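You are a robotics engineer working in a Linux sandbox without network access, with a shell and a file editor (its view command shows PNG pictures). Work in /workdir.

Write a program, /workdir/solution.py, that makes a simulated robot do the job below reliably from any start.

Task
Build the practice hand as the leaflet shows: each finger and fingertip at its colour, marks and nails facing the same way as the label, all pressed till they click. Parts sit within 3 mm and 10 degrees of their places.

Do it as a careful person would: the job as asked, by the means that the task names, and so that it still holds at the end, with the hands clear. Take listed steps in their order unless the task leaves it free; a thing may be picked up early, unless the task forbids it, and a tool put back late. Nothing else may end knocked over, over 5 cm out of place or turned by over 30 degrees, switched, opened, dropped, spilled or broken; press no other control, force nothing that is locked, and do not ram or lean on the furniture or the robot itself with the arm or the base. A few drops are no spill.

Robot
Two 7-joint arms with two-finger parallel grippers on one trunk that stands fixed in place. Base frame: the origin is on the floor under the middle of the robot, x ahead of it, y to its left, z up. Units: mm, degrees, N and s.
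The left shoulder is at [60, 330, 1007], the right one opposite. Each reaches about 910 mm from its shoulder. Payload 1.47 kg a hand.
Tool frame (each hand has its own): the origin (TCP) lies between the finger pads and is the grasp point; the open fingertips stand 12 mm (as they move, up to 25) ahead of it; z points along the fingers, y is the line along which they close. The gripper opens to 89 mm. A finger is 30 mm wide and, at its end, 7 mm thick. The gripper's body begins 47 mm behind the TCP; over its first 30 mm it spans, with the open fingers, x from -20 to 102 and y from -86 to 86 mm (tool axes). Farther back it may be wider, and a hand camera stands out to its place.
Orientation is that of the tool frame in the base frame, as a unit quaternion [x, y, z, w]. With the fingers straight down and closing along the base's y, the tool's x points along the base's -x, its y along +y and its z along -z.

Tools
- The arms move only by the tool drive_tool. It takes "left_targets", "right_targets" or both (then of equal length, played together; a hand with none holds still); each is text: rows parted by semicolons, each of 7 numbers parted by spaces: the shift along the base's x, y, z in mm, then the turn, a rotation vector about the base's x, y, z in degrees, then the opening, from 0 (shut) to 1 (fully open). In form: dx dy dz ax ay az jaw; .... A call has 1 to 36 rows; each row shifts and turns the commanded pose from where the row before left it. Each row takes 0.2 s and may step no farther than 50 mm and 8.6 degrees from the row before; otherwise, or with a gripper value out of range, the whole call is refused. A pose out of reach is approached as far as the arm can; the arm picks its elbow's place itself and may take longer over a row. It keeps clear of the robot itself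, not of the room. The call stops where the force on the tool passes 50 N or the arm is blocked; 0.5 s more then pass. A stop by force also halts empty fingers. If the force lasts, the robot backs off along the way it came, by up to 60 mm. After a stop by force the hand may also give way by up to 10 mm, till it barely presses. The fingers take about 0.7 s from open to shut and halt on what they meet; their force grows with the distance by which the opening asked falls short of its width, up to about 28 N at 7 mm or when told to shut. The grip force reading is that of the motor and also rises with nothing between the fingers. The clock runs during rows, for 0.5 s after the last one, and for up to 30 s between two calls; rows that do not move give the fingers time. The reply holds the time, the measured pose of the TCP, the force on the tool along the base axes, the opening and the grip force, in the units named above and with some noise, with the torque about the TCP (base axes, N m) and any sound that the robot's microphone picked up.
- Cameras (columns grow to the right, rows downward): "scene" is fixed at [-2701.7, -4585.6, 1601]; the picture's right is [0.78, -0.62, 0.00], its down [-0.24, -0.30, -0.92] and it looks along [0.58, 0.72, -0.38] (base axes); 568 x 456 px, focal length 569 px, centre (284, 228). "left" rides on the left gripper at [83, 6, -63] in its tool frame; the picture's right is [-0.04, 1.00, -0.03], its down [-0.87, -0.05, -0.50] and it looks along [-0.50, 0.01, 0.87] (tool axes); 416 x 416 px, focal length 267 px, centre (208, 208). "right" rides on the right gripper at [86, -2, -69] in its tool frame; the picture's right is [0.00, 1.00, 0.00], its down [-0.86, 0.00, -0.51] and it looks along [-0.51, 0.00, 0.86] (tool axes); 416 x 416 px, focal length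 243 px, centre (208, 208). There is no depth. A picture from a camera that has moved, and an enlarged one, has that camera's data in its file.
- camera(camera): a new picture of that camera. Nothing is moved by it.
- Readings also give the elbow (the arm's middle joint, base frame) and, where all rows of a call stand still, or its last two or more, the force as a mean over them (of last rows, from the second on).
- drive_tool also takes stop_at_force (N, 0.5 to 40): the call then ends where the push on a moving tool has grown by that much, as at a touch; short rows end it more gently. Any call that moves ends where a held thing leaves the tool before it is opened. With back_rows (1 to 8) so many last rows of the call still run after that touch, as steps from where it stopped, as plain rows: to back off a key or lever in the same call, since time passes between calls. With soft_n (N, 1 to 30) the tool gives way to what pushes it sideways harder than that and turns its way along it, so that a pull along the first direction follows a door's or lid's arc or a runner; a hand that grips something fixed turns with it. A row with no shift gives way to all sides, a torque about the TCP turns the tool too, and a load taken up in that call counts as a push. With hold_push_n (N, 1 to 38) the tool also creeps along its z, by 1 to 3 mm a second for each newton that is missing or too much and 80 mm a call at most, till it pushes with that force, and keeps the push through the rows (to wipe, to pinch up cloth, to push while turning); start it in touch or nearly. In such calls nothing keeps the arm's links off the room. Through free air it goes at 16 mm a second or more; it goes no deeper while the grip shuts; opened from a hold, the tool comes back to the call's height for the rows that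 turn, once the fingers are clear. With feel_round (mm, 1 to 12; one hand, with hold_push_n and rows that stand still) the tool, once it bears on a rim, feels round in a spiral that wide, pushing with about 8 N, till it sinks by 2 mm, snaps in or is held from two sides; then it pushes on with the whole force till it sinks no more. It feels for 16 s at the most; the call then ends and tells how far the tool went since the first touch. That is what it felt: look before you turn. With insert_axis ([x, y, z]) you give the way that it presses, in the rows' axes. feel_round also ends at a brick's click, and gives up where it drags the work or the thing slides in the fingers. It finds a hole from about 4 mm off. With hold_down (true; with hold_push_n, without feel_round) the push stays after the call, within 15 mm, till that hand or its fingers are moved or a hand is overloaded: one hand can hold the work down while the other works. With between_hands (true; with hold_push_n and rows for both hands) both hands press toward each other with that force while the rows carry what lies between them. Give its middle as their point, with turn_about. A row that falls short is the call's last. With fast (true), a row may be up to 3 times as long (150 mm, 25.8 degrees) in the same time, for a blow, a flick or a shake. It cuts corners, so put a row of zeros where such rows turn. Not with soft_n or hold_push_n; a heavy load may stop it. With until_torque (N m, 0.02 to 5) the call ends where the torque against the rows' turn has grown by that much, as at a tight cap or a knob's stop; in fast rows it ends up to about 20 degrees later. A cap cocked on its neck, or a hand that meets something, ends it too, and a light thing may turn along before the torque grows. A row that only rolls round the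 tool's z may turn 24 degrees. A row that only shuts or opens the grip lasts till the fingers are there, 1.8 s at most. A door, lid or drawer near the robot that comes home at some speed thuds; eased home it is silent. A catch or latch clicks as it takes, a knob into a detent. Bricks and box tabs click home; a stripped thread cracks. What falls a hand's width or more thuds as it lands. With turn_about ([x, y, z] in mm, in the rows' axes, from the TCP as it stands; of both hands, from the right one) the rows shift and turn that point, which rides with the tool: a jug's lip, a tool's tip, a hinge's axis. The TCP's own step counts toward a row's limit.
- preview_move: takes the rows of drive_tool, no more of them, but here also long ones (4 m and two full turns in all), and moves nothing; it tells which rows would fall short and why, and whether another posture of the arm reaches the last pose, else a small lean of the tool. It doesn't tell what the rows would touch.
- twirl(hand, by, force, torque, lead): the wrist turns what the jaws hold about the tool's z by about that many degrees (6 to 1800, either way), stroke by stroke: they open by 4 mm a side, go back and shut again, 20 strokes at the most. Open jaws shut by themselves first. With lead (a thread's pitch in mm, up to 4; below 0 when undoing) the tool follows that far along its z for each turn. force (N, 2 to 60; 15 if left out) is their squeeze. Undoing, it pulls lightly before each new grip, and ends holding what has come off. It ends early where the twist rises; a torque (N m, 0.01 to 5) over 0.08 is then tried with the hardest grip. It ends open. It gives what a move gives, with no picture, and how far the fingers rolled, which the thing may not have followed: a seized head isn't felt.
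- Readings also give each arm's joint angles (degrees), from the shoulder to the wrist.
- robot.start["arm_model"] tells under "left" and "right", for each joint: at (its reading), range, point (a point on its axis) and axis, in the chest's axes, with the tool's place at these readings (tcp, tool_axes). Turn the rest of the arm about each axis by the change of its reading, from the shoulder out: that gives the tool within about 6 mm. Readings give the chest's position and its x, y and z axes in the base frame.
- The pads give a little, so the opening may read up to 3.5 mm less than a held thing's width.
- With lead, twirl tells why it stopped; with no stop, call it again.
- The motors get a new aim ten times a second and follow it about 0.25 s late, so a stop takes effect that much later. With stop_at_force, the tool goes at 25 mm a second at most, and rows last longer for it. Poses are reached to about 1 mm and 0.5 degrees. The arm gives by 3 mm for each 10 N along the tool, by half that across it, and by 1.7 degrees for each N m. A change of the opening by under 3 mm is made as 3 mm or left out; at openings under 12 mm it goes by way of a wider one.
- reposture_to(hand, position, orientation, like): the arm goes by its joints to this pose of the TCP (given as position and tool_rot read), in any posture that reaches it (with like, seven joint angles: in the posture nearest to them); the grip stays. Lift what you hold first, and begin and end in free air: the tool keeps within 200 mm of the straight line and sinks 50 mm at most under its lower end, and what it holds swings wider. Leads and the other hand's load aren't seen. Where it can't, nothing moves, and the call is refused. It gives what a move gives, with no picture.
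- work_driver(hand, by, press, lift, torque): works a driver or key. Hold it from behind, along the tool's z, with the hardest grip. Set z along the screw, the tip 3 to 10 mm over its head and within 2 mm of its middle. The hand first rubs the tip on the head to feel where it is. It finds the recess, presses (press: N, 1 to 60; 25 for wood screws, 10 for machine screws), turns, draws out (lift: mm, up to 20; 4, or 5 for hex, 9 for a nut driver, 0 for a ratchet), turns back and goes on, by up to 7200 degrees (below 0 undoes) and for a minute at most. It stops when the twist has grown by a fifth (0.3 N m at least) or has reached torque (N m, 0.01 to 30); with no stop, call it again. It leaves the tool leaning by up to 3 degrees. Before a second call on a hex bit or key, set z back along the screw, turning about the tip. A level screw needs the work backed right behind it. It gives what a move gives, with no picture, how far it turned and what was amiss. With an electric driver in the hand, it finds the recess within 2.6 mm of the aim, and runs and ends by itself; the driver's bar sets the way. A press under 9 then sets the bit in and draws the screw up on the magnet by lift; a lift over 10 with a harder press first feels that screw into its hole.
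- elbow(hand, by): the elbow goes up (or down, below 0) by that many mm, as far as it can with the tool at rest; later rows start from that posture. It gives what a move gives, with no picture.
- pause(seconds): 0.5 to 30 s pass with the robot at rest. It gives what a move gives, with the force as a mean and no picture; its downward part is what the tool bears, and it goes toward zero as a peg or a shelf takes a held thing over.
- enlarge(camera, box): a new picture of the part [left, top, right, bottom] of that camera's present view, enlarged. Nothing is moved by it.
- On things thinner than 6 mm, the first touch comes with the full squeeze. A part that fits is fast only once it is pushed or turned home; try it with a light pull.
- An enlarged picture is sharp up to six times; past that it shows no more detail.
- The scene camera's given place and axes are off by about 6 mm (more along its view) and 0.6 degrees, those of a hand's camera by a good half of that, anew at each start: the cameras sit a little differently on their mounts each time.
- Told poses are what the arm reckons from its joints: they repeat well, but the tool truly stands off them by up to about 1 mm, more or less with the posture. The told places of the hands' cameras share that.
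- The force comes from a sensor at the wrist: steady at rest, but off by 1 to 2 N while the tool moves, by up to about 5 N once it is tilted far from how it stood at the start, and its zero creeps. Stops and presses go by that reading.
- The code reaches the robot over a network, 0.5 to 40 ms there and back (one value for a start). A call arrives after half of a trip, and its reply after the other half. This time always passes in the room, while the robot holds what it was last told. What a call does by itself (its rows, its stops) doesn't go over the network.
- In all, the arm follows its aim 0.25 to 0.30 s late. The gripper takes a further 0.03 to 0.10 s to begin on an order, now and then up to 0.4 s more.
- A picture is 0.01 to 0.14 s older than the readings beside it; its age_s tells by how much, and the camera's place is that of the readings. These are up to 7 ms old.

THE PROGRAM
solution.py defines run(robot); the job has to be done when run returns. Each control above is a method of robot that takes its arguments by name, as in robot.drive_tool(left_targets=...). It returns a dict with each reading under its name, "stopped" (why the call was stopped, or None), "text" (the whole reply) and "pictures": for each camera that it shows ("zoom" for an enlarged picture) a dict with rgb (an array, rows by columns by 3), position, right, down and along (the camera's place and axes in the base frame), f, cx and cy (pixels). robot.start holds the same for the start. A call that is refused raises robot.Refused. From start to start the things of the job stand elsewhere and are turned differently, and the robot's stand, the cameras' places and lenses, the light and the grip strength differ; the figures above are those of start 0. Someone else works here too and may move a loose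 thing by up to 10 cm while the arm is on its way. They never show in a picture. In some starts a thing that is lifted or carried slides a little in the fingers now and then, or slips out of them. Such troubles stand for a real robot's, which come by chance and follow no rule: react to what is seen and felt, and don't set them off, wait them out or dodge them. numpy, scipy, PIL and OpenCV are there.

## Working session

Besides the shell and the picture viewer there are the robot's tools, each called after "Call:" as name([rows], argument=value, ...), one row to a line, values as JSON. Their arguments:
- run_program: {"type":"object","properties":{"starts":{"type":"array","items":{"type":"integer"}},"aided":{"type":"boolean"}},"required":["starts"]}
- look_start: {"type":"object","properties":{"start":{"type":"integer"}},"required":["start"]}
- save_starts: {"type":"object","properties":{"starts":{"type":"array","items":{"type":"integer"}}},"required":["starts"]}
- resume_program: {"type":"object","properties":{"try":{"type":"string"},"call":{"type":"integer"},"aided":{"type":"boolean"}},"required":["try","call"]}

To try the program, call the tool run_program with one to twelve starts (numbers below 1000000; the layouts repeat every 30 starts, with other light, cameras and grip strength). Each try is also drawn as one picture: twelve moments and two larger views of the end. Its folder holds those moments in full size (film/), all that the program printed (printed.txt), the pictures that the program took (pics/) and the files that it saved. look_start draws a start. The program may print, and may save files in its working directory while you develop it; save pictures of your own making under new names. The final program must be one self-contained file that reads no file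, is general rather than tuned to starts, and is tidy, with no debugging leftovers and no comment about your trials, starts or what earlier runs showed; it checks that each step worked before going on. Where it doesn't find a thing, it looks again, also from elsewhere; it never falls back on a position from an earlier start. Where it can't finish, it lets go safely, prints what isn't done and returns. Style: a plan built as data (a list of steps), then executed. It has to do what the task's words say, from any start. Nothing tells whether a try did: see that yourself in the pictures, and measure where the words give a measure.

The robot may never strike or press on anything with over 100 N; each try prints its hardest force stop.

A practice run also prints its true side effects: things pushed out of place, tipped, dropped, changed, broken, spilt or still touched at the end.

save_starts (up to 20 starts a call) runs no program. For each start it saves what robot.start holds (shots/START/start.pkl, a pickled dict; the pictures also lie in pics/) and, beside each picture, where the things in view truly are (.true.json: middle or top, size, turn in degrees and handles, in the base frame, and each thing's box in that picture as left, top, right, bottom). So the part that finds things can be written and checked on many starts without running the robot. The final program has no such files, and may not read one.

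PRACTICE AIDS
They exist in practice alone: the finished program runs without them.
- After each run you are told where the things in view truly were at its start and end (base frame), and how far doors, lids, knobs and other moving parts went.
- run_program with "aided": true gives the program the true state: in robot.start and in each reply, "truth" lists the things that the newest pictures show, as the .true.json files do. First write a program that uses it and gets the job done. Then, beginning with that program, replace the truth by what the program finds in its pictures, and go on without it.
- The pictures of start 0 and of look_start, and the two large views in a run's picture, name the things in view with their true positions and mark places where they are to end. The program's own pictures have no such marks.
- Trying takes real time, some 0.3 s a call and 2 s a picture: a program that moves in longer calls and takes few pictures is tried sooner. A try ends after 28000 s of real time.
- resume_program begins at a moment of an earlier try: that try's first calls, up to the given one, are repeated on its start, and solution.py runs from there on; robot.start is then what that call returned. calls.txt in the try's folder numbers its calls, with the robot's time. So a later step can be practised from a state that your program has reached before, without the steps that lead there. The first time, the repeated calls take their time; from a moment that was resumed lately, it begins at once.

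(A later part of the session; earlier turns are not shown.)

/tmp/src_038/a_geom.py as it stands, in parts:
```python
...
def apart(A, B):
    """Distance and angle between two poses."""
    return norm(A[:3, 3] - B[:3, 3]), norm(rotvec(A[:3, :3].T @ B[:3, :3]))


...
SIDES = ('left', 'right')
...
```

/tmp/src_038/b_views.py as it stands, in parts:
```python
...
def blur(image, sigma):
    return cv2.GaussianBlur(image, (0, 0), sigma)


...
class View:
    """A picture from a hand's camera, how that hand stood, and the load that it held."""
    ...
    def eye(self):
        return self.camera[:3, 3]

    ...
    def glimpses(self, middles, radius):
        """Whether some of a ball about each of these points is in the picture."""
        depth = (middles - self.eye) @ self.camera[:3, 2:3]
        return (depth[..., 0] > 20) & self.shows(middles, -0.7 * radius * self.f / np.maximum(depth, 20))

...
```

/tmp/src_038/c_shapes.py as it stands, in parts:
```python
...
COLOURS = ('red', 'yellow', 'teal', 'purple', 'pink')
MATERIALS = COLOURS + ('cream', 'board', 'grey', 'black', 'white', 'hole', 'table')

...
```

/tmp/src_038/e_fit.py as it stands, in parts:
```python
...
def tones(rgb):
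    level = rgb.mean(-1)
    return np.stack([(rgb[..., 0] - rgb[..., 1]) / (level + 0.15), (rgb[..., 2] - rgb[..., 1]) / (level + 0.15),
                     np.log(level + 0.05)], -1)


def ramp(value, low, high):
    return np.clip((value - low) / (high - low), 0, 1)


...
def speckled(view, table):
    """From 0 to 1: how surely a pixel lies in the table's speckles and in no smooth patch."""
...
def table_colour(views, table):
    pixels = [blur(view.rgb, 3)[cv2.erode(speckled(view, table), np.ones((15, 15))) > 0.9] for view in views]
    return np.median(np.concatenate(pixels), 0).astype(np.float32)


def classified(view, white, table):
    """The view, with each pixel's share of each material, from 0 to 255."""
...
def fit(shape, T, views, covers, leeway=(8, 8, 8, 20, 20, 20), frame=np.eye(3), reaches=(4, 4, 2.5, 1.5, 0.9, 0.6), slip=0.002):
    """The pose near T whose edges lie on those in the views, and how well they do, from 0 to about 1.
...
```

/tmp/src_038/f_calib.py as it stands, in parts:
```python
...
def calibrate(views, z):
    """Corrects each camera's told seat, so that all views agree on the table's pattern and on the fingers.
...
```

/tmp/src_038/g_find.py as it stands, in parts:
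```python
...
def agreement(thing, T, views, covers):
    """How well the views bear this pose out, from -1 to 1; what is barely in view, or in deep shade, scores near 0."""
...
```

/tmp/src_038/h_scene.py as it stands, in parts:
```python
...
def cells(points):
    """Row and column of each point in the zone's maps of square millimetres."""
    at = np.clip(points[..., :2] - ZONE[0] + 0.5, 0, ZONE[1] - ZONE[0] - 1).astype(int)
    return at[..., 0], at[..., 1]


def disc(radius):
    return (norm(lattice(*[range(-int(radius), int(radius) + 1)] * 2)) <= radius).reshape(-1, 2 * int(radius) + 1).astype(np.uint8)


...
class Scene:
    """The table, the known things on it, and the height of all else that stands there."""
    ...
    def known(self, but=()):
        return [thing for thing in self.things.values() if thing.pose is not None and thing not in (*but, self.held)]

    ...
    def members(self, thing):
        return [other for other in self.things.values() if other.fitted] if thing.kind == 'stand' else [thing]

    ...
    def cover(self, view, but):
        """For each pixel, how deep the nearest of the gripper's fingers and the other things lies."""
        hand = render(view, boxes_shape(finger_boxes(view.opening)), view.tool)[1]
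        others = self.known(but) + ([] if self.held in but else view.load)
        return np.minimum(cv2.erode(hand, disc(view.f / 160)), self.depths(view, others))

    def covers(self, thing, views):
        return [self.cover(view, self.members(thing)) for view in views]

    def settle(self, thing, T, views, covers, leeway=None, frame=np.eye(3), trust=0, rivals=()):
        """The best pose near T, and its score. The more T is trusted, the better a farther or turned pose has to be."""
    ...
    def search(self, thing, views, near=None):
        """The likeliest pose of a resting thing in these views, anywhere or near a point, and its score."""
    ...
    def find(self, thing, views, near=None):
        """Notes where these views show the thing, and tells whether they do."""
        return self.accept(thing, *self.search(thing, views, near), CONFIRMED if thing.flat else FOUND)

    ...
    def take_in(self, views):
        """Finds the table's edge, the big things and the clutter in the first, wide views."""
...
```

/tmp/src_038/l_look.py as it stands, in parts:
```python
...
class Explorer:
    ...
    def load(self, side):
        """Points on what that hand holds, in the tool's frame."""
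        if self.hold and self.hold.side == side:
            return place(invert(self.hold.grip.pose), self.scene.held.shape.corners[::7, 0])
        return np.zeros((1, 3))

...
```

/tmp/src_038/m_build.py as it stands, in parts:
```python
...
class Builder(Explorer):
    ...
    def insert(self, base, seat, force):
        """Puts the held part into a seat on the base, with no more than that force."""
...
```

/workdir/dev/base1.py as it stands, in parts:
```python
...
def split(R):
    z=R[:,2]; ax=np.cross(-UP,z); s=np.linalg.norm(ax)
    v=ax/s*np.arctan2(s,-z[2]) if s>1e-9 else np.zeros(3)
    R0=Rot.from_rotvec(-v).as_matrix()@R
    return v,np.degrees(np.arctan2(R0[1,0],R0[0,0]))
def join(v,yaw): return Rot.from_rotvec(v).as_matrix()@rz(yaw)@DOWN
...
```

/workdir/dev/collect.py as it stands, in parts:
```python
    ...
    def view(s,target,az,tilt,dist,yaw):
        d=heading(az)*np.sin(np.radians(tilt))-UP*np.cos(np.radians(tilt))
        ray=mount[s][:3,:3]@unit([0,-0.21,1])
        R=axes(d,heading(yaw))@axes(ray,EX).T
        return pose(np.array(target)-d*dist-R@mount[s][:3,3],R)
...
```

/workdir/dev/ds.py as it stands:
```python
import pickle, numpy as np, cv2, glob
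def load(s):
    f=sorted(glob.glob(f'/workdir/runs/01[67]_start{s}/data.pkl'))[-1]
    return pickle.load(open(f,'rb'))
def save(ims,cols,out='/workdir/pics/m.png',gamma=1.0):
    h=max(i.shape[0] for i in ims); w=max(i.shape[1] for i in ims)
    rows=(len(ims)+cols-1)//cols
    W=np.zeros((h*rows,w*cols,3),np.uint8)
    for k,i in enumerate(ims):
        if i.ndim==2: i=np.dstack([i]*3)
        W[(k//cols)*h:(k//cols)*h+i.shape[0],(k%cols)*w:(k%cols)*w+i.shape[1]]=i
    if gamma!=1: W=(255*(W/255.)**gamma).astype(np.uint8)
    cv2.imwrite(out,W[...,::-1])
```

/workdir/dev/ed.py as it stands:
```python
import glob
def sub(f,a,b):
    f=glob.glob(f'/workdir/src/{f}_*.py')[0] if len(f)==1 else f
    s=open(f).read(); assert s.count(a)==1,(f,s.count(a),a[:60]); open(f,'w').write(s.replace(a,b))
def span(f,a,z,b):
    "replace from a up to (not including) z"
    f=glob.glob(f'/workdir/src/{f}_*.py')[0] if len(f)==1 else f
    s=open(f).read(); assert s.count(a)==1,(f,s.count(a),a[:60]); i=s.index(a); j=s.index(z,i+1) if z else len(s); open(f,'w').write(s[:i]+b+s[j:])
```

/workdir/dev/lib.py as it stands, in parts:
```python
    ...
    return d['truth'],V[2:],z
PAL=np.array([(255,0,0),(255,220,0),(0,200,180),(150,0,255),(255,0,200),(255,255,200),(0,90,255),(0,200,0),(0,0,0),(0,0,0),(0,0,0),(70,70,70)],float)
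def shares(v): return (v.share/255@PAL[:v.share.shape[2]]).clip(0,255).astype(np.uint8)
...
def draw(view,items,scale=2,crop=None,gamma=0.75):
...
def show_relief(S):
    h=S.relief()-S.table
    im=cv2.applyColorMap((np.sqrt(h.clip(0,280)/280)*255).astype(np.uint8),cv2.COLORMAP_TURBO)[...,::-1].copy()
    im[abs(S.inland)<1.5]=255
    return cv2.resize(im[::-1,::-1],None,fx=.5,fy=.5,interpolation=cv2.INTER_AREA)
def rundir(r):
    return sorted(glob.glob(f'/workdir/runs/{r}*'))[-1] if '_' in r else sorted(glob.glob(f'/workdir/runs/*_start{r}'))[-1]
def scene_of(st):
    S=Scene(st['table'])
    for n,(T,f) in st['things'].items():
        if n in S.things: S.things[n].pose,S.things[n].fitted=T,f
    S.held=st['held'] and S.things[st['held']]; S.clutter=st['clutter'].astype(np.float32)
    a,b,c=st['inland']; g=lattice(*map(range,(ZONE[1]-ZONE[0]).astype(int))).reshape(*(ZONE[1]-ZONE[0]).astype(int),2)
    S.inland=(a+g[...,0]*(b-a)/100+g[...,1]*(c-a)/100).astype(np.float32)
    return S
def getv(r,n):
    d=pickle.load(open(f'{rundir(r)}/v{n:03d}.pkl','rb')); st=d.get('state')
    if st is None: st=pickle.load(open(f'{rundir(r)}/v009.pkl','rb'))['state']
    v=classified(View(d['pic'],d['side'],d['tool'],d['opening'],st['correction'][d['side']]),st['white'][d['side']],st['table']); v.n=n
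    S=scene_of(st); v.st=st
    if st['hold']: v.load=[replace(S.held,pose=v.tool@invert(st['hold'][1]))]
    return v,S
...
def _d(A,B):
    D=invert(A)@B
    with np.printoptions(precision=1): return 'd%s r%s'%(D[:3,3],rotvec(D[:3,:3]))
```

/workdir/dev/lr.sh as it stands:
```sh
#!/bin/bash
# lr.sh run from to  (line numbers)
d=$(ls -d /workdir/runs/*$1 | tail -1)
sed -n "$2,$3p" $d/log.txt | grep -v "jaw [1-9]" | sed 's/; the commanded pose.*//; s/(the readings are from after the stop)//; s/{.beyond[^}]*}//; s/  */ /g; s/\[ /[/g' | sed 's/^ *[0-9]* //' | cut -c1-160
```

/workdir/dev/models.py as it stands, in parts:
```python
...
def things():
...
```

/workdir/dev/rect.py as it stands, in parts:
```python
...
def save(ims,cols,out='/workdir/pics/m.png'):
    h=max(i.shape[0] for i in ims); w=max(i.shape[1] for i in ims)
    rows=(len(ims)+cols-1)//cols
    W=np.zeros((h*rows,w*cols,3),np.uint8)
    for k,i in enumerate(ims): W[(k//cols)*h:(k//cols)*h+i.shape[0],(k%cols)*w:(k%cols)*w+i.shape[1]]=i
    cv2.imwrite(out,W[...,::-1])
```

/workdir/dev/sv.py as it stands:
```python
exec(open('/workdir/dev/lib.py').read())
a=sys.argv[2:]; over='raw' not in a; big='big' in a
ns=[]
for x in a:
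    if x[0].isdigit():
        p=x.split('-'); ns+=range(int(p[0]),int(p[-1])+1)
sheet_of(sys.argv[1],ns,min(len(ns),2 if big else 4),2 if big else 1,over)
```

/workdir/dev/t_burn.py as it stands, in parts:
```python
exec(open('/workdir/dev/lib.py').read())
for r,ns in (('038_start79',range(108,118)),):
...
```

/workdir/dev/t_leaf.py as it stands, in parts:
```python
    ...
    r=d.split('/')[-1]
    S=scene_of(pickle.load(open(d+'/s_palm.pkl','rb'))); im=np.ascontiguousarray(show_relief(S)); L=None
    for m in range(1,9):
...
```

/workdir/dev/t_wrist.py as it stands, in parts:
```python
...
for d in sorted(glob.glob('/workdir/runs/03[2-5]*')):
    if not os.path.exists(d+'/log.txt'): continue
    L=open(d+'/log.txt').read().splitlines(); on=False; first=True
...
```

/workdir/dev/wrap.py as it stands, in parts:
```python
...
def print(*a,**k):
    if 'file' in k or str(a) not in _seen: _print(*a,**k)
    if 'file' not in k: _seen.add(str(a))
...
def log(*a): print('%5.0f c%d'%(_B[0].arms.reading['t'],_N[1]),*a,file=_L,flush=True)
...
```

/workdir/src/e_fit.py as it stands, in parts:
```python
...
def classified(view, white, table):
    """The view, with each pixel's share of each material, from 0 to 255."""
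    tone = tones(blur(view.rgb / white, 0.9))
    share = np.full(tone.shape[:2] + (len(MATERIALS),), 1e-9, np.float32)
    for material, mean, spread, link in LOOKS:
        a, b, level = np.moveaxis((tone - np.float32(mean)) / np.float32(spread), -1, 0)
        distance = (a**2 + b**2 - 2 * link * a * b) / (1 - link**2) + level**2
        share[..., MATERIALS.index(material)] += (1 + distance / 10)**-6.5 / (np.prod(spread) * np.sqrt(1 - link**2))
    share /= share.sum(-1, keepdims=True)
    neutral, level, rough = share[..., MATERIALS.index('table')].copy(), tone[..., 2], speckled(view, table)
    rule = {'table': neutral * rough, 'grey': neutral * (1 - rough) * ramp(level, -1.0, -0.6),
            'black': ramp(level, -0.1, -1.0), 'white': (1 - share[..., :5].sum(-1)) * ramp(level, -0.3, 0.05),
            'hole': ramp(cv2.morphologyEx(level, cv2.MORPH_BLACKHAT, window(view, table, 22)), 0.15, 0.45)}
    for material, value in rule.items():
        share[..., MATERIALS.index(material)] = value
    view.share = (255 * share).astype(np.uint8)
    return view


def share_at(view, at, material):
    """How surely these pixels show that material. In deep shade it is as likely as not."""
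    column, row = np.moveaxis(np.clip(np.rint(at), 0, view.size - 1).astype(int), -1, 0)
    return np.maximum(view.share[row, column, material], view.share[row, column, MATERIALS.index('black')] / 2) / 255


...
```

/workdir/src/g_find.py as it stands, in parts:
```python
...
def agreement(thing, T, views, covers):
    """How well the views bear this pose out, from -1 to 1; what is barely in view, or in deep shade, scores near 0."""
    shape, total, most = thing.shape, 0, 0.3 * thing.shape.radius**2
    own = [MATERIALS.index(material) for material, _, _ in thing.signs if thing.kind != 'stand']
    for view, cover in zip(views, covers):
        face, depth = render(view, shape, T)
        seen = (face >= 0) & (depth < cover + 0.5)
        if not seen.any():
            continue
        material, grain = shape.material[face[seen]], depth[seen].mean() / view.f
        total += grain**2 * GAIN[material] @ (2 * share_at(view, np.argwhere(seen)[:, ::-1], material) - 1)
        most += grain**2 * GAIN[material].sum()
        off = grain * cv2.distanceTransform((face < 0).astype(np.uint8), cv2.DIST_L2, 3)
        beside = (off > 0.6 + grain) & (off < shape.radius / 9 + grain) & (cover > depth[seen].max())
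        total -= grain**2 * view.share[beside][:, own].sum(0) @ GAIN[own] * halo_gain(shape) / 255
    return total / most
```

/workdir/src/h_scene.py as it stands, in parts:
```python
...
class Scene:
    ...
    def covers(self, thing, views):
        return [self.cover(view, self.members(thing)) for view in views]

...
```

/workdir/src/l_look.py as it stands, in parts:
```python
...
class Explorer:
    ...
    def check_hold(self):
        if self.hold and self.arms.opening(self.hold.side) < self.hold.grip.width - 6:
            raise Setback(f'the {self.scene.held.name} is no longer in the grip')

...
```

```bash
cd /workdir; export OMP_NUM_THREADS=1; cat > dev/t_edge.py <<'E'
exec(open('/workdir/dev/lib.py').read())
import re
for d in sorted(glob.glob('runs/'+sys.argv[1]+'*')):
    try: S=scene_of(pickle.load(open(d+'/s_palm.pkl','rb')))
    except Exception: continue
    held=[];on=None
    for l in open(d+'/log.txt'):
        m=re.match(r' *\d+ c(\d+)',l)
        if not m: continue
        c=int(m[1])
        if 'inhand' in l and on is None: on=c
        if on is not None and (re.search(r'jaw [1-9]',l) or 'no longer' in l): held.append((on,c)); on=None
    out=[]
    for l in open(d+'/trace.txt'):
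        c=int(l.split()[0])
        if any(a<=c<=b for a,b in held):
            p=np.array(eval(l[l.index('['):l.index(']')+1])); i=S.inland[cells(p)]
            if i<30: out.append('%d%s:%d'%(c,l.split()[1][0],i))
    print(d[5:],len(held),' '.join(out[:12]))
E
python3 dev/t_edge.py '03[78]'
```

```text
037_start104 17 265r:22 266r:-42
037_start106 25 616r:22
037_start109 23 496r:7
037_start45 35 372r:-10 554r:-30 555r:25
037_start46 15 
037_start47 38 
037_start64 20 138d:10 140d:10
037_start74 18 401r:-64 402r:8 403r:7 447r:-7 448r:-6
037_start75 26 490r:-63 491r:22 492r:-9
037_start91 30 490r:-25 670r:-14 671r:0
037_start92 27 
037_start97 24 
038_start105 25 391r:-3
038_start70 32 
038_start71 19 
038_start72 24 430r:17 431r:27 512r:26
038_start73 17 
038_start77 28 
038_start78 23 428r:18
038_start79 2 353d:-3 355d:-43 358r:-43 369d:-11 371r:-4 372r:14 375d:6 376d:7 378d:-111 380d:-48
038_start93 19 459r:27 460r:14
038_start95 19 351r:11
038_start96 20 247d:18 248d:17 251r:17 386r:24 476r:18
038_start98 23 286r:-78 287r:20 368r:-30 417r:-51 418r:-50
```

```bash
cd /workdir; export OMP_NUM_THREADS=1; cat > dev/t_sc.py <<'E'
# scores of known things in sample views: t_sc.py run from to [step]
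exec(open('/workdir/dev/lib.py').read())
R={}
for n in range(*map(int,sys.argv[2:])):
    v,S=getv(sys.argv[1],n)
    for t in S.known():
        if v.glimpses(t.middle,-5) and t.name!='palm board':
            T,q=S.settle(t,t.pose,[v],S.covers(t,[v]),trust=.015) if not t.round else (lambda T,s:(T,(s+agreement(t,T,[v],S.covers(t,[v])))/2))(*fit(t.shape,t.pose,[v],S.covers(t,[v]),(8,8,2,15,15,20),reaches=(1.5,1.2,.7)))
            R.setdefault(t.name,[]).append(q)
print(sys.argv[1],' '.join('%s %.2f'%(k[:3]+k.split()[-1][0],np.mean(q)) for k,q in sorted(R.items())))
E
t(){ python3 dev/t_sc.py 038_start79 108 124 & python3 dev/t_sc.py 038_start96 15 21; wait; python3 dev/t_sc.py 036_start99 15 21 & python3 dev/t_sc.py 038_start73 15 21; wait; }; t
python3 - <<'E'
import sys; sys.path.insert(0,'dev')
from ed import *
sub('src/c_shapes.py',"'hole', 'table')","'hole', 'table', 'unclear')")
sub('e',"""    tone = tones(blur(view.rgb / white, 0.9))
""","""    rgb = blur(np.float32(view.rgb), 0.9)
    tone, (red, green, blue) = tones(rgb / white), np.moveaxis(ramp(rgb, 253.5, 247), -1, 0)
""")
sub('e',"""        distance = (a**2 + b**2""","""        # Where a channel is burnt out, the true colour may have more of it.
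        a, b = a * np.where(a < 0, red, green), b * np.where(b < 0, blue, green)
        distance = (a**2 + b**2""")
sub('e',"""    for material, value in rule.items():""","""    rule['unclear'] = np.maximum(rule['black'], 1 - np.max([red, green, blue], 0))
    for material, value in rule.items():""")
sub('e',"In deep shade it is as likely as not.","In deep shade or glare it is as likely as not.")
sub('e',"MATERIALS.index('black')] / 2","MATERIALS.index('unclear')] / 2")
sub('g',"what is barely in view, or in deep shade, scores near 0","what can barely be made out scores near 0")
sub('dev/lib.py',"(70,70,70)]","(70,70,70),(0,0,0)]")
E
t
```

```text
038_start96 pinf 0.48 purf 0.55 purt 0.45 racr 0.35 redf 0.33 redt 0.44 stas 0.35 teaf 0.57 teat 0.44 yelf 0.56 yelt 0.56
038_start79 palp 0.18 pinf 0.23 pint 0.14 purf 0.46 purt 0.33 racr 0.11 redt 0.23 stas 0.34 teaf 0.49 teat 0.31 yelf 0.21 yelt 0.39
038_start73 palp 0.55 pinf 0.15 pint 0.66 purf 0.00 purt 0.63 racr 0.41 redf 0.00 redt 0.59 stas 0.53 teaf 0.58 teat 0.59 yelf 0.44 yelt 0.52
036_start99 palp 0.72 pinf -0.04 pint 0.23 purf 0.38 purt 0.40 racr 0.10 redf 0.44 redt 0.04 stas 0.32 teaf 0.53 teat 0.15 yelf 0.33 yelt 0.19
038_start96 pinf 0.49 purf 0.55 purt 0.48 racr 0.38 redf 0.48 redt 0.46 stas 0.35 teaf 0.58 teat 0.44 yelf 0.60 yelt 0.58
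038_start79 palp 0.22 pinf 0.40 pint 0.30 purf 0.49 purt 0.43 racr 0.30 redt 0.33 stas 0.34 teaf 0.58 teat 0.41 yelf 0.41 yelt 0.48
038_start73 palp 0.55 pinf 0.15 pint 0.66 purf 0.00 purt 0.63 racr 0.41 redf 0.00 redt 0.59 stas 0.53 teaf 0.58 teat 0.57 yelf 0.44 yelt 0.50
036_start99 palp 0.72 pinf -0.04 pint 0.23 purf 0.38 purt 0.40 racr 0.10 redf 0.44 redt 0.04 stas 0.32 teaf 0.53 teat 0.15 yelf 0.33 yelt 0.19
```

```bash
cd /workdir; export OMP_NUM_THREADS=1; cat > dev/cm.py <<'E'
exec(open('/workdir/dev/lib.py').read())
ims=[]
for a in sys.argv[1:]:
    r,ns=a.split(':')
    for n in ns.split(','):
        v,S=getv(r,int(n)); ims+=[draw(v,[(t.shape,t.pose) for t in S.known()+v.load if v.glimpses(t.middle,t.shape.radius)],1,gamma=1),shares(v)]
save(ims,4)
E
python3 dev/cm.py 038_start79:110,111,112,113 036_start99:15,17; grep "rack" runs/036_start99/log.txt | head -5
```

```text
   49 c24   see v8 rack 0.39  [605.7 -33.  760.8] z[  0   0 100] yaw-97 err[ 1  0 -1]
   94 c37   see v14 rack 0.49  d[ 0.  -0.2 -0.4] r[0. 0. 0.] err[ 1  0 -1]
```

View /workdir/pics/m.png

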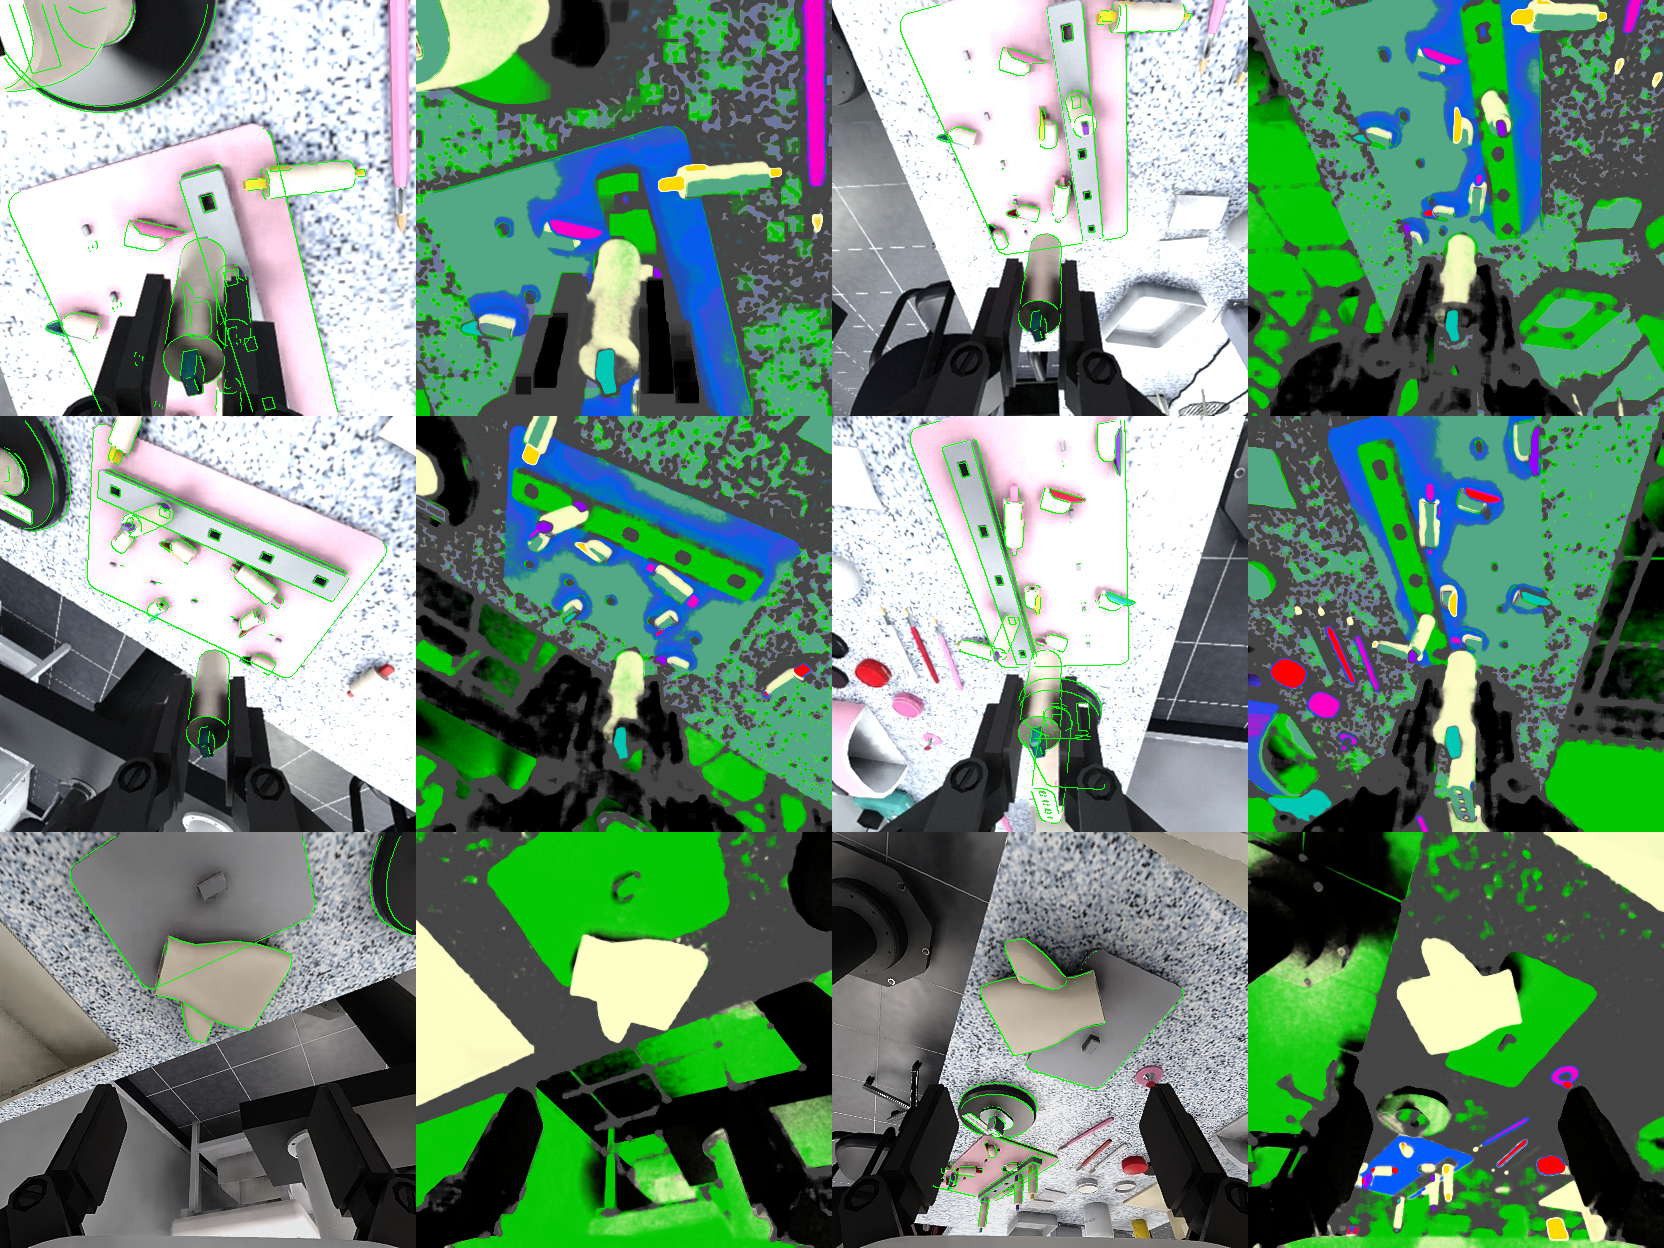

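```bash
cd /workdir; export OMP_NUM_THREADS=1; cat src/b_views.py | head -40; python3 - <<'E'
import sys; sys.path.insert(0,'dev')
from ed import *
sub('src/c_shapes.py',"'table', 'unclear')","'table', 'glare')")
sub('e',"""    rule['unclear'] = np.maximum(rule['black'], 1 - np.max([red, green, blue], 0))
""","")
sub('e',"""    neutral, level, rough = share[..., MATERIALS.index('table')].copy(), tone[..., 2], speckled(view, table)
    rule = {'table': neutral * rough, 'grey': neutral * (1 - rough) * ramp(level, -1.0, -0.6),""",
"""    glare, level, rough = 1 - np.max([red, green, blue], 0), tone[..., 2], speckled(view, table)
    neutral = np.maximum(share[..., MATERIALS.index('table')], glare)
    rule = {'table': neutral * rough, 'grey': neutral * (1 - rough) * ramp(level, -1.0, -0.6), 'glare': glare,""")
sub('e',"In deep shade or glare it is as likely as not.","In deep shade it is as likely as not.")
sub('e',"MATERIALS.index('unclear')] / 2","MATERIALS.index('black')] / 2")
sub('g',"what can barely be made out scores near 0","what is barely in view, or in deep shade, scores near 0")
sub('h',"""        return [self.cover(view, self.members(thing)) for view in views]""",
"""        \"\"\"The same for all that may hide this thing in each of the views, glare included.\"\"\"
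        return [self.cover(view, self.members(thing)) * (cv2.erode(view.share[..., MATERIALS.index('glare')], disc(1)) < 128) for view in views]""")
E
t(){ python3 dev/t_sc.py 038_start79 108 124 & python3 dev/t_sc.py 038_start96 15 21; wait; python3 dev/t_sc.py 038_start79 25 31 & python3 dev/t_sc.py 038_start73 15 21; wait; }; t; grep -n "def outline" -A28 src/d_render.py
```

```text
# ---------------------------------------------------------------- pictures

def sample(image, at, outside=0.0):
    """The image's values at any array of (column, row) places."""
    flat = np.clip(at.reshape(-1, 2), -9, 9999).astype(np.float32)
    grid = np.concatenate([flat, np.zeros((-len(flat) % 512 or 512, 2), np.float32)]).reshape(-1, 512, 2)
    values = cv2.remap(image, grid, None, cv2.INTER_LINEAR, borderValue=(outside,) * 4)
    return values.reshape((-1,) + image.shape[2:])[:len(flat)].reshape(at.shape[:-1] + image.shape[2:])


def blur(image, sigma):
    return cv2.GaussianBlur(image, (0, 0), sigma)


def camera_pose(picture):
    return pose(picture['position'], axes(np.array(picture['along']), np.array(picture['right'])))


class View:
    """A picture from a hand's camera, how that hand stood, and the load that it held."""

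    def __init__(self, picture, side=None, tool=None, opening=None, correction=np.eye(4)):
        self.side, self.tool, self.opening = side, tool, opening
        self.rgb = np.ascontiguousarray(picture['rgb'], np.uint8)
        self.size = np.array(self.rgb.shape[1::-1])
        self.f, self.centre = picture['f'], np.array([picture['cx'], picture['cy']]) - 0.5
        self.told = camera_pose(picture)
        self.camera = self.told @ correction
        self.share, self.load = None, []

    @property
    def eye(self):
        return self.camera[:3, 3]

    def pixels(self, local):
        return self.centre + self.f * local[..., :2] / np.maximum(local[..., 2:], 1)

    def project(self, points):
038_start96 pinf 0.49 purf 0.55 purt 0.48 racr 0.39 redf 0.50 redt 0.46 stas 0.34 teaf 0.58 teat 0.44 yelf 0.60 yelt 0.58
038_start79 palp 0.23 pinf 0.42 pint 0.32 purf 0.50 purt 0.47 racr 0.33 redt 0.34 stas 0.34 teaf 0.58 teat 0.46 yelf 0.43 yelt 0.49
038_start79 palp 0.62 racr 0.22 stas 0.40
038_start73 palp 0.55 pinf 0.15 pint 0.66 purf 0.00 purt 0.63 racr 0.41 redf 0.00 redt 0.59 stas 0.53 teaf 0.58 teat 0.58 yelf 0.44 yelt 0.51
52:def outline(view, shape, T, cover, most=400):
53-    """The shape's edges in a view, but for those that the cover's depths hide."""
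54-    face, depth = render(view, shape, T)
55-    patch = np.where(face < 0, -1, np.where(cover < depth - 0.5, -2, shape.patch[face]))
56-    pairs = []
57-    for step in ([1, 0], [0, 1]):
58-        differs = patch[step[0]:, step[1]:] != patch[:len(patch) - step[0], :patch.shape[1] - step[1]]
59-        pairs.append(np.argwhere(differs)[:, None] + [[0, 0], step])
60-    pairs = np.concatenate(pairs)
61-    pairs = pairs[np.all((pairs >= 4) & (pairs < view.size[::-1] - 4), (1, 2))]
62-    pairs = pairs[RANDOM.permutation(len(pairs))[:most]]
63-    rank = depth - shape.ahead[face]
64-    farther_first = np.diff(rank[pairs[..., 0], pairs[..., 1]])[:, 0] < 0
65-    pairs[farther_first] = pairs[farther_first, ::-1]
66-    near, far = (tuple(pairs[:, k].T) for k in (0, 1))
67-
68-    disc = lattice(range(-3, 4), range(-3, 4)).astype(int)
69-    disc = disc[norm(disc) < 3.7]
70-    around = patch[tuple(np.moveaxis(pairs[:, :1] + disc, -1, 0))]
71-    own, other = around == patch[near][:, None], around == patch[far][:, None]
72-    normal = (other.astype(float) - own) @ disc[:, ::-1]
73-    good = ((own | other).mean(1) > 0.9) & (norm(normal) > 42) & (patch[near] >= 0) & (patch[far] >= -1)
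74-    good &= cover[far] > depth[near] - 0.5
75-    at = pairs.mean(1)[:, ::-1]
76-    points = place(invert(T) @ view.camera, view.sightlines(at) * depth[near][:, None])
77-    material = np.append(shape.material, -1)
78-    return Outline(*(values[good] for values in (at, unit(normal), points, face[near],
79-                                                 material[face[near]], material[face[far]])))
```

```bash
cd /workdir; export OMP_NUM_THREADS=1; cat > dev/t_sur.py <<'E'
# replay survey with gains: t_sur.py run gainL gainR [first rack view]
exec(open('/workdir/dev/lib.py').read())
r=sys.argv[1]; G=dict(zip(SIDES,map(float,sys.argv[2:4]))); n0=int(sys.argv[4]) if len(sys.argv)>4 else 9
st=pickle.load(open(rundir(r)+'/v%03d.pkl'%(n0+6),'rb'))['state']
def gv(n,c=None):
    d=pickle.load(open(f'{rundir(r)}/v{n:03d}.pkl','rb')); d['pic']['rgb']=(d['pic']['rgb']*G[d['side']]).clip(0,255)
    return View(d['pic'],d['side'],d['tool'],d['opening'],c[d['side']] if c else np.eye(4))
V=[gv(n) for n in range(1,9)]; W={s:table_colour([v for v in V if v.side==s],760) for s in SIDES}
V=[classified(v,W[v.side],760) for v in V]; c,z=calibrate(V,760); S=Scene(z); sc={}
acc=S.accept
def a(t,T,q,l): sc[t.name]=q; return acc(t,T,q,l)
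S.accept=a; S.take_in(V)
print(r,[W[s].round() for s in SIDES],'dz %.1f'%(z-st['table']),[_d(c[s],st['correction'][s]) for s in SIDES])
V2=[gv(n,c) for n in range(n0,n0+6)]; V2=[classified(v,W[v.side],z) for v in V2]
if S.things['rack'].pose is None: print('rack first',sc['rack']); S.find(S.things['rack'],V2[:3])
for t in S.things.values():
    if t.round: S.find(t,V2)
print(' '.join('%s %.2f %s|'%(n[:3]+n.split()[-1][0],q,'-' if S.things[n].pose is None or st['things'][n][0] is None else '%.0f'%max(apart(S.things[n].pose,st['things'][n][0]))) for n,q in sc.items()))
import PIL.Image; PIL.Image.fromarray(np.vstack([show_relief(S),show_relief(scene_of(st))])).save(f'pics/r_{r[-2:]}.png')
E
python3 dev/t_sur.py 038_start79 1 1 25 & python3 dev/t_sur.py 038_start71 1.55 1.4; wait; python3 -c "
import PIL.Image,numpy as np
PIL.Image.fromarray(np.hstack([np.array(PIL.Image.open(f'pics/r_{k}.png')) for k in (79,71)])).save('pics/r.png')"
```

```text
038_start79 [array([165., 170., 186.], dtype=float32), array([224., 232., 240.], dtype=float32)] dz -0.0 ['d[ 0.  0. -0.] r[ 0. -0.  0.]', 'd[-0.  0.  0.] r[0. 0. 0.]']
racr 0.33 1| stas 0.60 1| palp 0.71 1| palb 0.54 180| redf 0.59 -| yelf 0.70 0| teaf 0.68 0| purf 0.66 0| pinf 0.52 -| redt 0.52 1| yelt 0.69 0| teat 0.64 0| purt 0.57 2| pint 0.61 0|
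038_start71 [array([192., 212., 217.], dtype=float32), array([190., 208., 210.], dtype=float32)] dz 0.0 ['d[ 0. -0.  0.] r[ 0. -0.  0.]', 'd[ 0.  0. -0.] r[-0.  0.  0.]']
racr 0.48 0| stas 0.48 0| palp 0.45 2| palb 0.65 0| redf 0.65 1| yelf 0.72 0| teaf 0.73 1| purf 0.70 1| pinf 0.52 1| redt 0.73 0| yelt 0.70 0| teat 0.69 1| purt 0.65 1| pint 0.63 1|
```

View /workdir/pics/r.png

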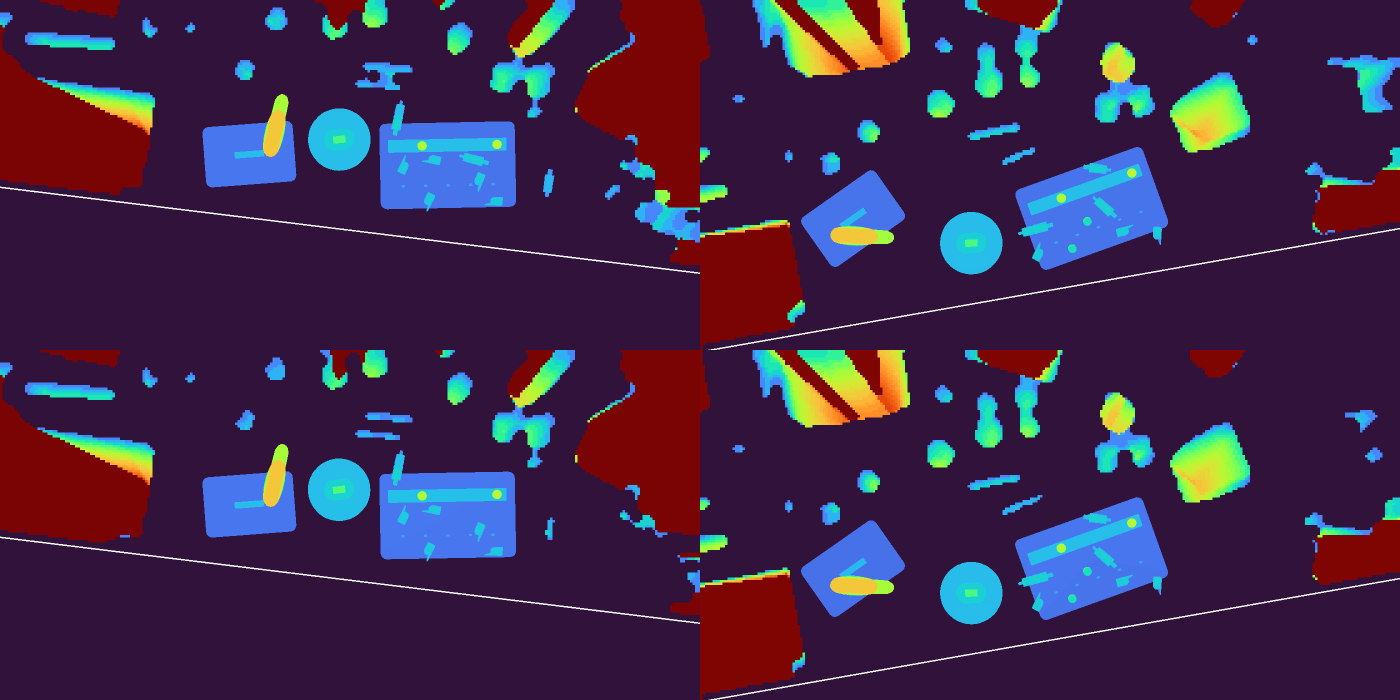

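```bash
cd /workdir; export OMP_NUM_THREADS=1; python3 - <<'E'
import pickle,glob
last={}
for f in sorted(glob.glob('runs/038_start96/v*.pkl')):
    d=pickle.load(open(f,'rb'))
    for n,t in d['truth'].items():
        if 'brush' in n:
            c=t.get('centre')
            if last.get(n,(0,))[0]!=c: print(f[-7:-4],n,c,t.get('size'),'prev seen',last.get(n,(0,0))[1])
            last[n]=(c,f[-7:-4])
E
grep -n "SETBACK\|PART\|PUSHED" runs/038_start96/log.txt | cut -c1-120
```

```text
001 gel brush [821.0, 27.0, 763.0] [140.0, 9.0, 9.0] prev seen 0
003 gel brush [780.0, 19.0, 763.0] [140.0, 9.0, 9.0] prev seen 001
007 gel brush [855.0, 27.0, 763.0] [140.0, 9.0, 9.0] prev seen 006
008 gel brush [780.0, 19.0, 763.0] [140.0, 9.0, 9.0] prev seen 007
009 gel brush [855.0, 27.0, 763.0] [140.0, 9.0, 9.0] prev seen 008
010 gel brush [821.0, 27.0, 763.0] [140.0, 9.0, 9.0] prev seen 009
013 gel brush [780.0, 19.0, 763.0] [140.0, 9.0, 9.0] prev seen 011
015 gel brush [821.0, 27.0, 763.0] [140.0, 9.0, 9.0] prev seen 013
017 gel brush [780.0, 19.0, 763.0] [140.0, 9.0, 9.0] prev seen 016
018 gel brush [821.0, 27.0, 763.0] [140.0, 9.0, 9.0] prev seen 017
020 gel brush [780.0, 19.0, 763.0] [140.0, 9.0, 9.0] prev seen 019
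022 gel brush [821.0, 27.0, 763.0] [140.0, 9.0, 9.0] prev seen 021
024 gel brush [780.0, 19.0, 763.0] [140.0, 9.0, 9.0] prev seen 023
025 gel brush [855.0, 27.0, 763.0] [140.0, 9.0, 9.0] prev seen 024
026 gel brush [780.0, 19.0, 763.0] [140.0, 9.0, 9.0] prev seen 025
027 gel brush [821.0, 27.0, 763.0] [140.0, 9.0, 9.0] prev seen 026
034 gel brush [855.0, 27.0, 763.0] [140.0, 9.0, 9.0] prev seen 027
035 gel brush [846.0, 28.0, 764.0] [140.0, 9.0, 9.0] prev seen 034
037 gel brush [856.0, 27.0, 763.0] [140.0, 9.0, 9.0] prev seen 036
039 gel brush [782.0, 19.0, 763.0] [140.0, 9.0, 9.0] prev seen 038
040 gel brush [856.0, 27.0, 763.0] [140.0, 9.0, 9.0] prev seen 039
043 gel brush [846.0, 28.0, 763.0] [140.0, 9.0, 9.0] prev seen 042
046 gel brush [856.0, 27.0, 763.0] [140.0, 9.0, 9.0] prev seen 045
047 gel brush [846.0, 28.0, 763.0] [140.0, 9.0, 9.0] prev seen 046
053 gel brush [856.0, 27.0, 763.0] [140.0, 9.0, 9.0] prev seen 052
061 gel brush [846.0, 28.0, 763.0] [140.0, 9.0, 9.0] prev seen 060
062 gel brush [856.0, 27.0, 763.0] [140.0, 9.0, 9.0] prev seen 061
066 gel brush [836.0, 23.0, 764.0] [140.0, 9.0, 9.0] prev seen 065
071 gel brush [846.0, 28.0, 763.0] [140.0, 9.0, 9.0] prev seen 070
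072 gel brush [836.0, 23.0, 764.0] [140.0, 9.0, 9.0] prev seen 071
074 gel brush [856.0, 27.0, 763.0] [140.0, 9.0, 9.0] prev seen 073
078 gel brush [846.0, 28.0, 763.0] [140.0, 9.0, 9.0] prev seen 075
084 gel brush [856.0, 27.0, 763.0] [140.0, 9.0, 9.0] prev seen 083
086 gel brush [846.0, 28.0, 763.0] [140.0, 9.0, 9.0] prev seen 085
087 gel brush [856.0, 27.0, 763.0] [140.0, 9.0, 9.0] prev seen 086
090 gel brush [846.0, 28.0, 763.0] [140.0, 9.0, 9.0] prev seen 089
092 gel brush [836.0, 23.0, 764.0] [140.0, 9.0, 9.0] prev seen 091
095 gel brush [846.0, 28.0, 763.0] [140.0, 9.0, 9.0] prev seen 093
097 gel brush [856.0, 27.0, 763.0] [140.0, 9.0, 9.0] prev seen 096
107 gel brush [836.0, 23.0, 764.0] [140.0, 9.0, 9.0] prev seen 106
111 gel brush [846.0, 28.0, 763.0] [140.0, 9.0, 9.0] prev seen 110
117 gel brush [836.0, 23.0, 764.0] [140.0, 9.0, 9.0] prev seen 113
119 gel brush [846.0, 28.0, 763.0] [140.0, 9.0, 9.0] prev seen 118
121 gel brush [836.0, 23.0, 764.0] [140.0, 9.0, 9.0] prev seen 120
122 gel brush [856.0, 27.0, 763.0] [140.0, 9.0, 9.0] prev seen 121
37:  164 c58 PART palm
95:  353 c146 PART teal finger
114:  404 c167 PART yellow finger
164:  570 c235 PART red finger
206:  693 c289 PART pink finger
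227:  747 c312 PART purple finger
247:  806 c336 PART teal tip
275:  885 c372 PART yellow tip
309:  983 c412 PART red tip
350: 1104 c460 PART pink tip
372: 1170 c486 PART purple tip
```

```bash
cd /workdir; export OMP_NUM_THREADS=1; dev/lr.sh 038_start96 50 94 | grep -v "see.*d\[" | head -40; dev/lr.sh 038_start96 164 185;  python3 dev/sv.py 038_start96 22 27 28 30 34 35 63 66
```

```text
c80 feel None off [-0. 0.2 0.4] F [0.2 0.1 0.2]
c82 jaw 0 -> 58.5 F [-0.6 1. 0.6]
c83 inhand v33 0.70 d[-0.6 -0. -0.6] r[-0.1 0.3 0.4] err[1 0 0]
c85 next spot [792.9 26.6 790.8] z[-50 86 -8] yaw-150 lean 20 twist 141 cam low
c88 inhand v34 0.67 d[-0.1 0.2 -0.1] r[0.6 0.1 -0.3] err[0 0 0]
c89 feel 4.0 off [1.2 0.1 4. ] F [0.1 -0.2 -1.1]
c90 feel 4.9 off [0.6 -0.5 4.9] F [0.7 0.1 -1.1]
c92 HUNT stand [640.9 114.2 782.1]
c99 HUNT palm [779.2 83.2 786.6]
c105 grip left w56 lean 42 twist 142 padend [-0. -2.6 5.6] total 12.0
c107 grip left w56 lean 42 twist 143 padend [-0. -2.6 5.6] total 12.0
c110 feel None off [0.5 -0.5 -5.1] F [0.9 -0.5 1.6]
c112 jaw 0 -> 55.9 F [1. -0.3 0.5]
c113 inhand v42 0.53 d[0.1 -0.5 0.6] r[-0.2 0.2 1.1] err[2 0 0]
c115 next stand [640.8 114.2 783.2] z[0 0 100] yaw87 lean 60 twist 17 cam high
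c119 inhand v44 0.53 d[0.2 0.2 -0. ] r[0.3 -0.2 0.4] err[1 -1 -2]
c121 feel 18.7 off [0.3 0.5 18.7] F [0.2 -0.1 -1.3]
c122 push 6 moved [-1.2 -0.3 -17.6] 0.2deg F [0.5 -0.4 0. ] op 55.9
c123 push 3 moved [0. 0.1 -0.1] 0.2deg F [0.3 0.5 3.3] op 55.9
c126 REPOSTURE [58 10 -30 123 12 -4 28] got [56 10 -28 123 10 -4 29] [632.0, 36.8, 1025.5] 
c127 REPOSTURE [40 0 -15 105 6 37 23] got [51 0 -26 105 6 36 23] [613.9, 59.8, 1139.7] 
c128 REPOSTURE [22 16 0 87 0 77 18] got [22 16 0 87 0 77 18] [577.6, 119.0, 1024.4] 
c133 grip left w29 lean 0 twist 107 padend [5. -0. 87.7] total 0.6
c136 grip left w29 lean 0 twist 107 padend [5. -0. 87.7] total 0.6
c139 feel None off [0.4 -0.1 0.8] F [0. -0.4 0.5]
c141 jaw 0 -> 28.4 F [0.1 -0.5 0.2]
c142 inhand v48 0.46 d[-0.4 -0.1 0. ] r[0.3 0.3 -0.2] err[1 0 -1]
c143 ! ['heard: snap']
c143 push 16 moved [-0.6 0.4 -1.4] 0.3deg F [-2. 0.5 16. ] op 28.4
c144 push 3 moved [0. 0. 0.] 0.0deg F [0. -0.3 3. ] op 28.4
c146 DONE palm
c235 PART red finger
c235 grip right w17 lean 59 twist -15 padend [6.2 1.8 17.4] total 11.7
c240 see v66 red finger 0.61 d[0.6 -0.1 -1.4] r[0.1 -1.9 1. ] err[1 -1 0]
c240 grip right w17 lean 61 twist -16 padend [6.3 1.7 17.4] total 11.8
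c243 feel -2.2 off [0.1 0.1 -2.2] F [-1. 0.6 -0.2]
c245 jaw 0 -> 16.8 F [-1. 1. -0.5]
c246 inhand v67 0.60 d[0.2 -0.4 -0. ] r[0.1 -0.3 -0.3] err[1 0 -1]
c248 next rack [650. -159.9 776.4] z[0 0 100] yaw-95 lean 30 twist -93 cam low
c249 REPOSTURE [30 10 -1 135 -99 41 115] got [29 10 0 135 -99 41 114] [556.8, -176.8, 863.3] 
c250 REPOSTURE [28 11 -1 127 -50 45 65] got [24 11 3 127 -50 45 65] [538.2, -191.6, 861.6] 
c251 REPOSTURE [25 12 0 118 0 50 16] got [25 12 0 118 0 50 16] [512.3, -116.7, 874.2] 
c253 see v68 rack 0.31 d[-0.1 -0.7 0. ] r[0. 0. 0.3] err[-1 0 -1]
c255 inhand v69 0.60 d[-0. 0.1 0.1] r[-0.2 1. 1.6] err[0 0 -1]
c255 refine rack d[-0.1 0.2 -0.1] r[0.1 -0. -0. ]
c257 feel 10.7 off [-0.2 0.4 10.7] F [-0.7 0. -0.6]
c258 push 6 moved [0.4 -1. -10.4] 1.4deg F [0.2 -0.1 5.6] op 16.8
c259 push 3 moved [-0.1 0.2 0. ] 0.2deg F [-0.2 -0.4 3.3] op 16.8
c266 see v71 red finger 0.75 d[0. 0.1 0.6] r[0.1 -0. -1.1] err[0 -1 0]
```

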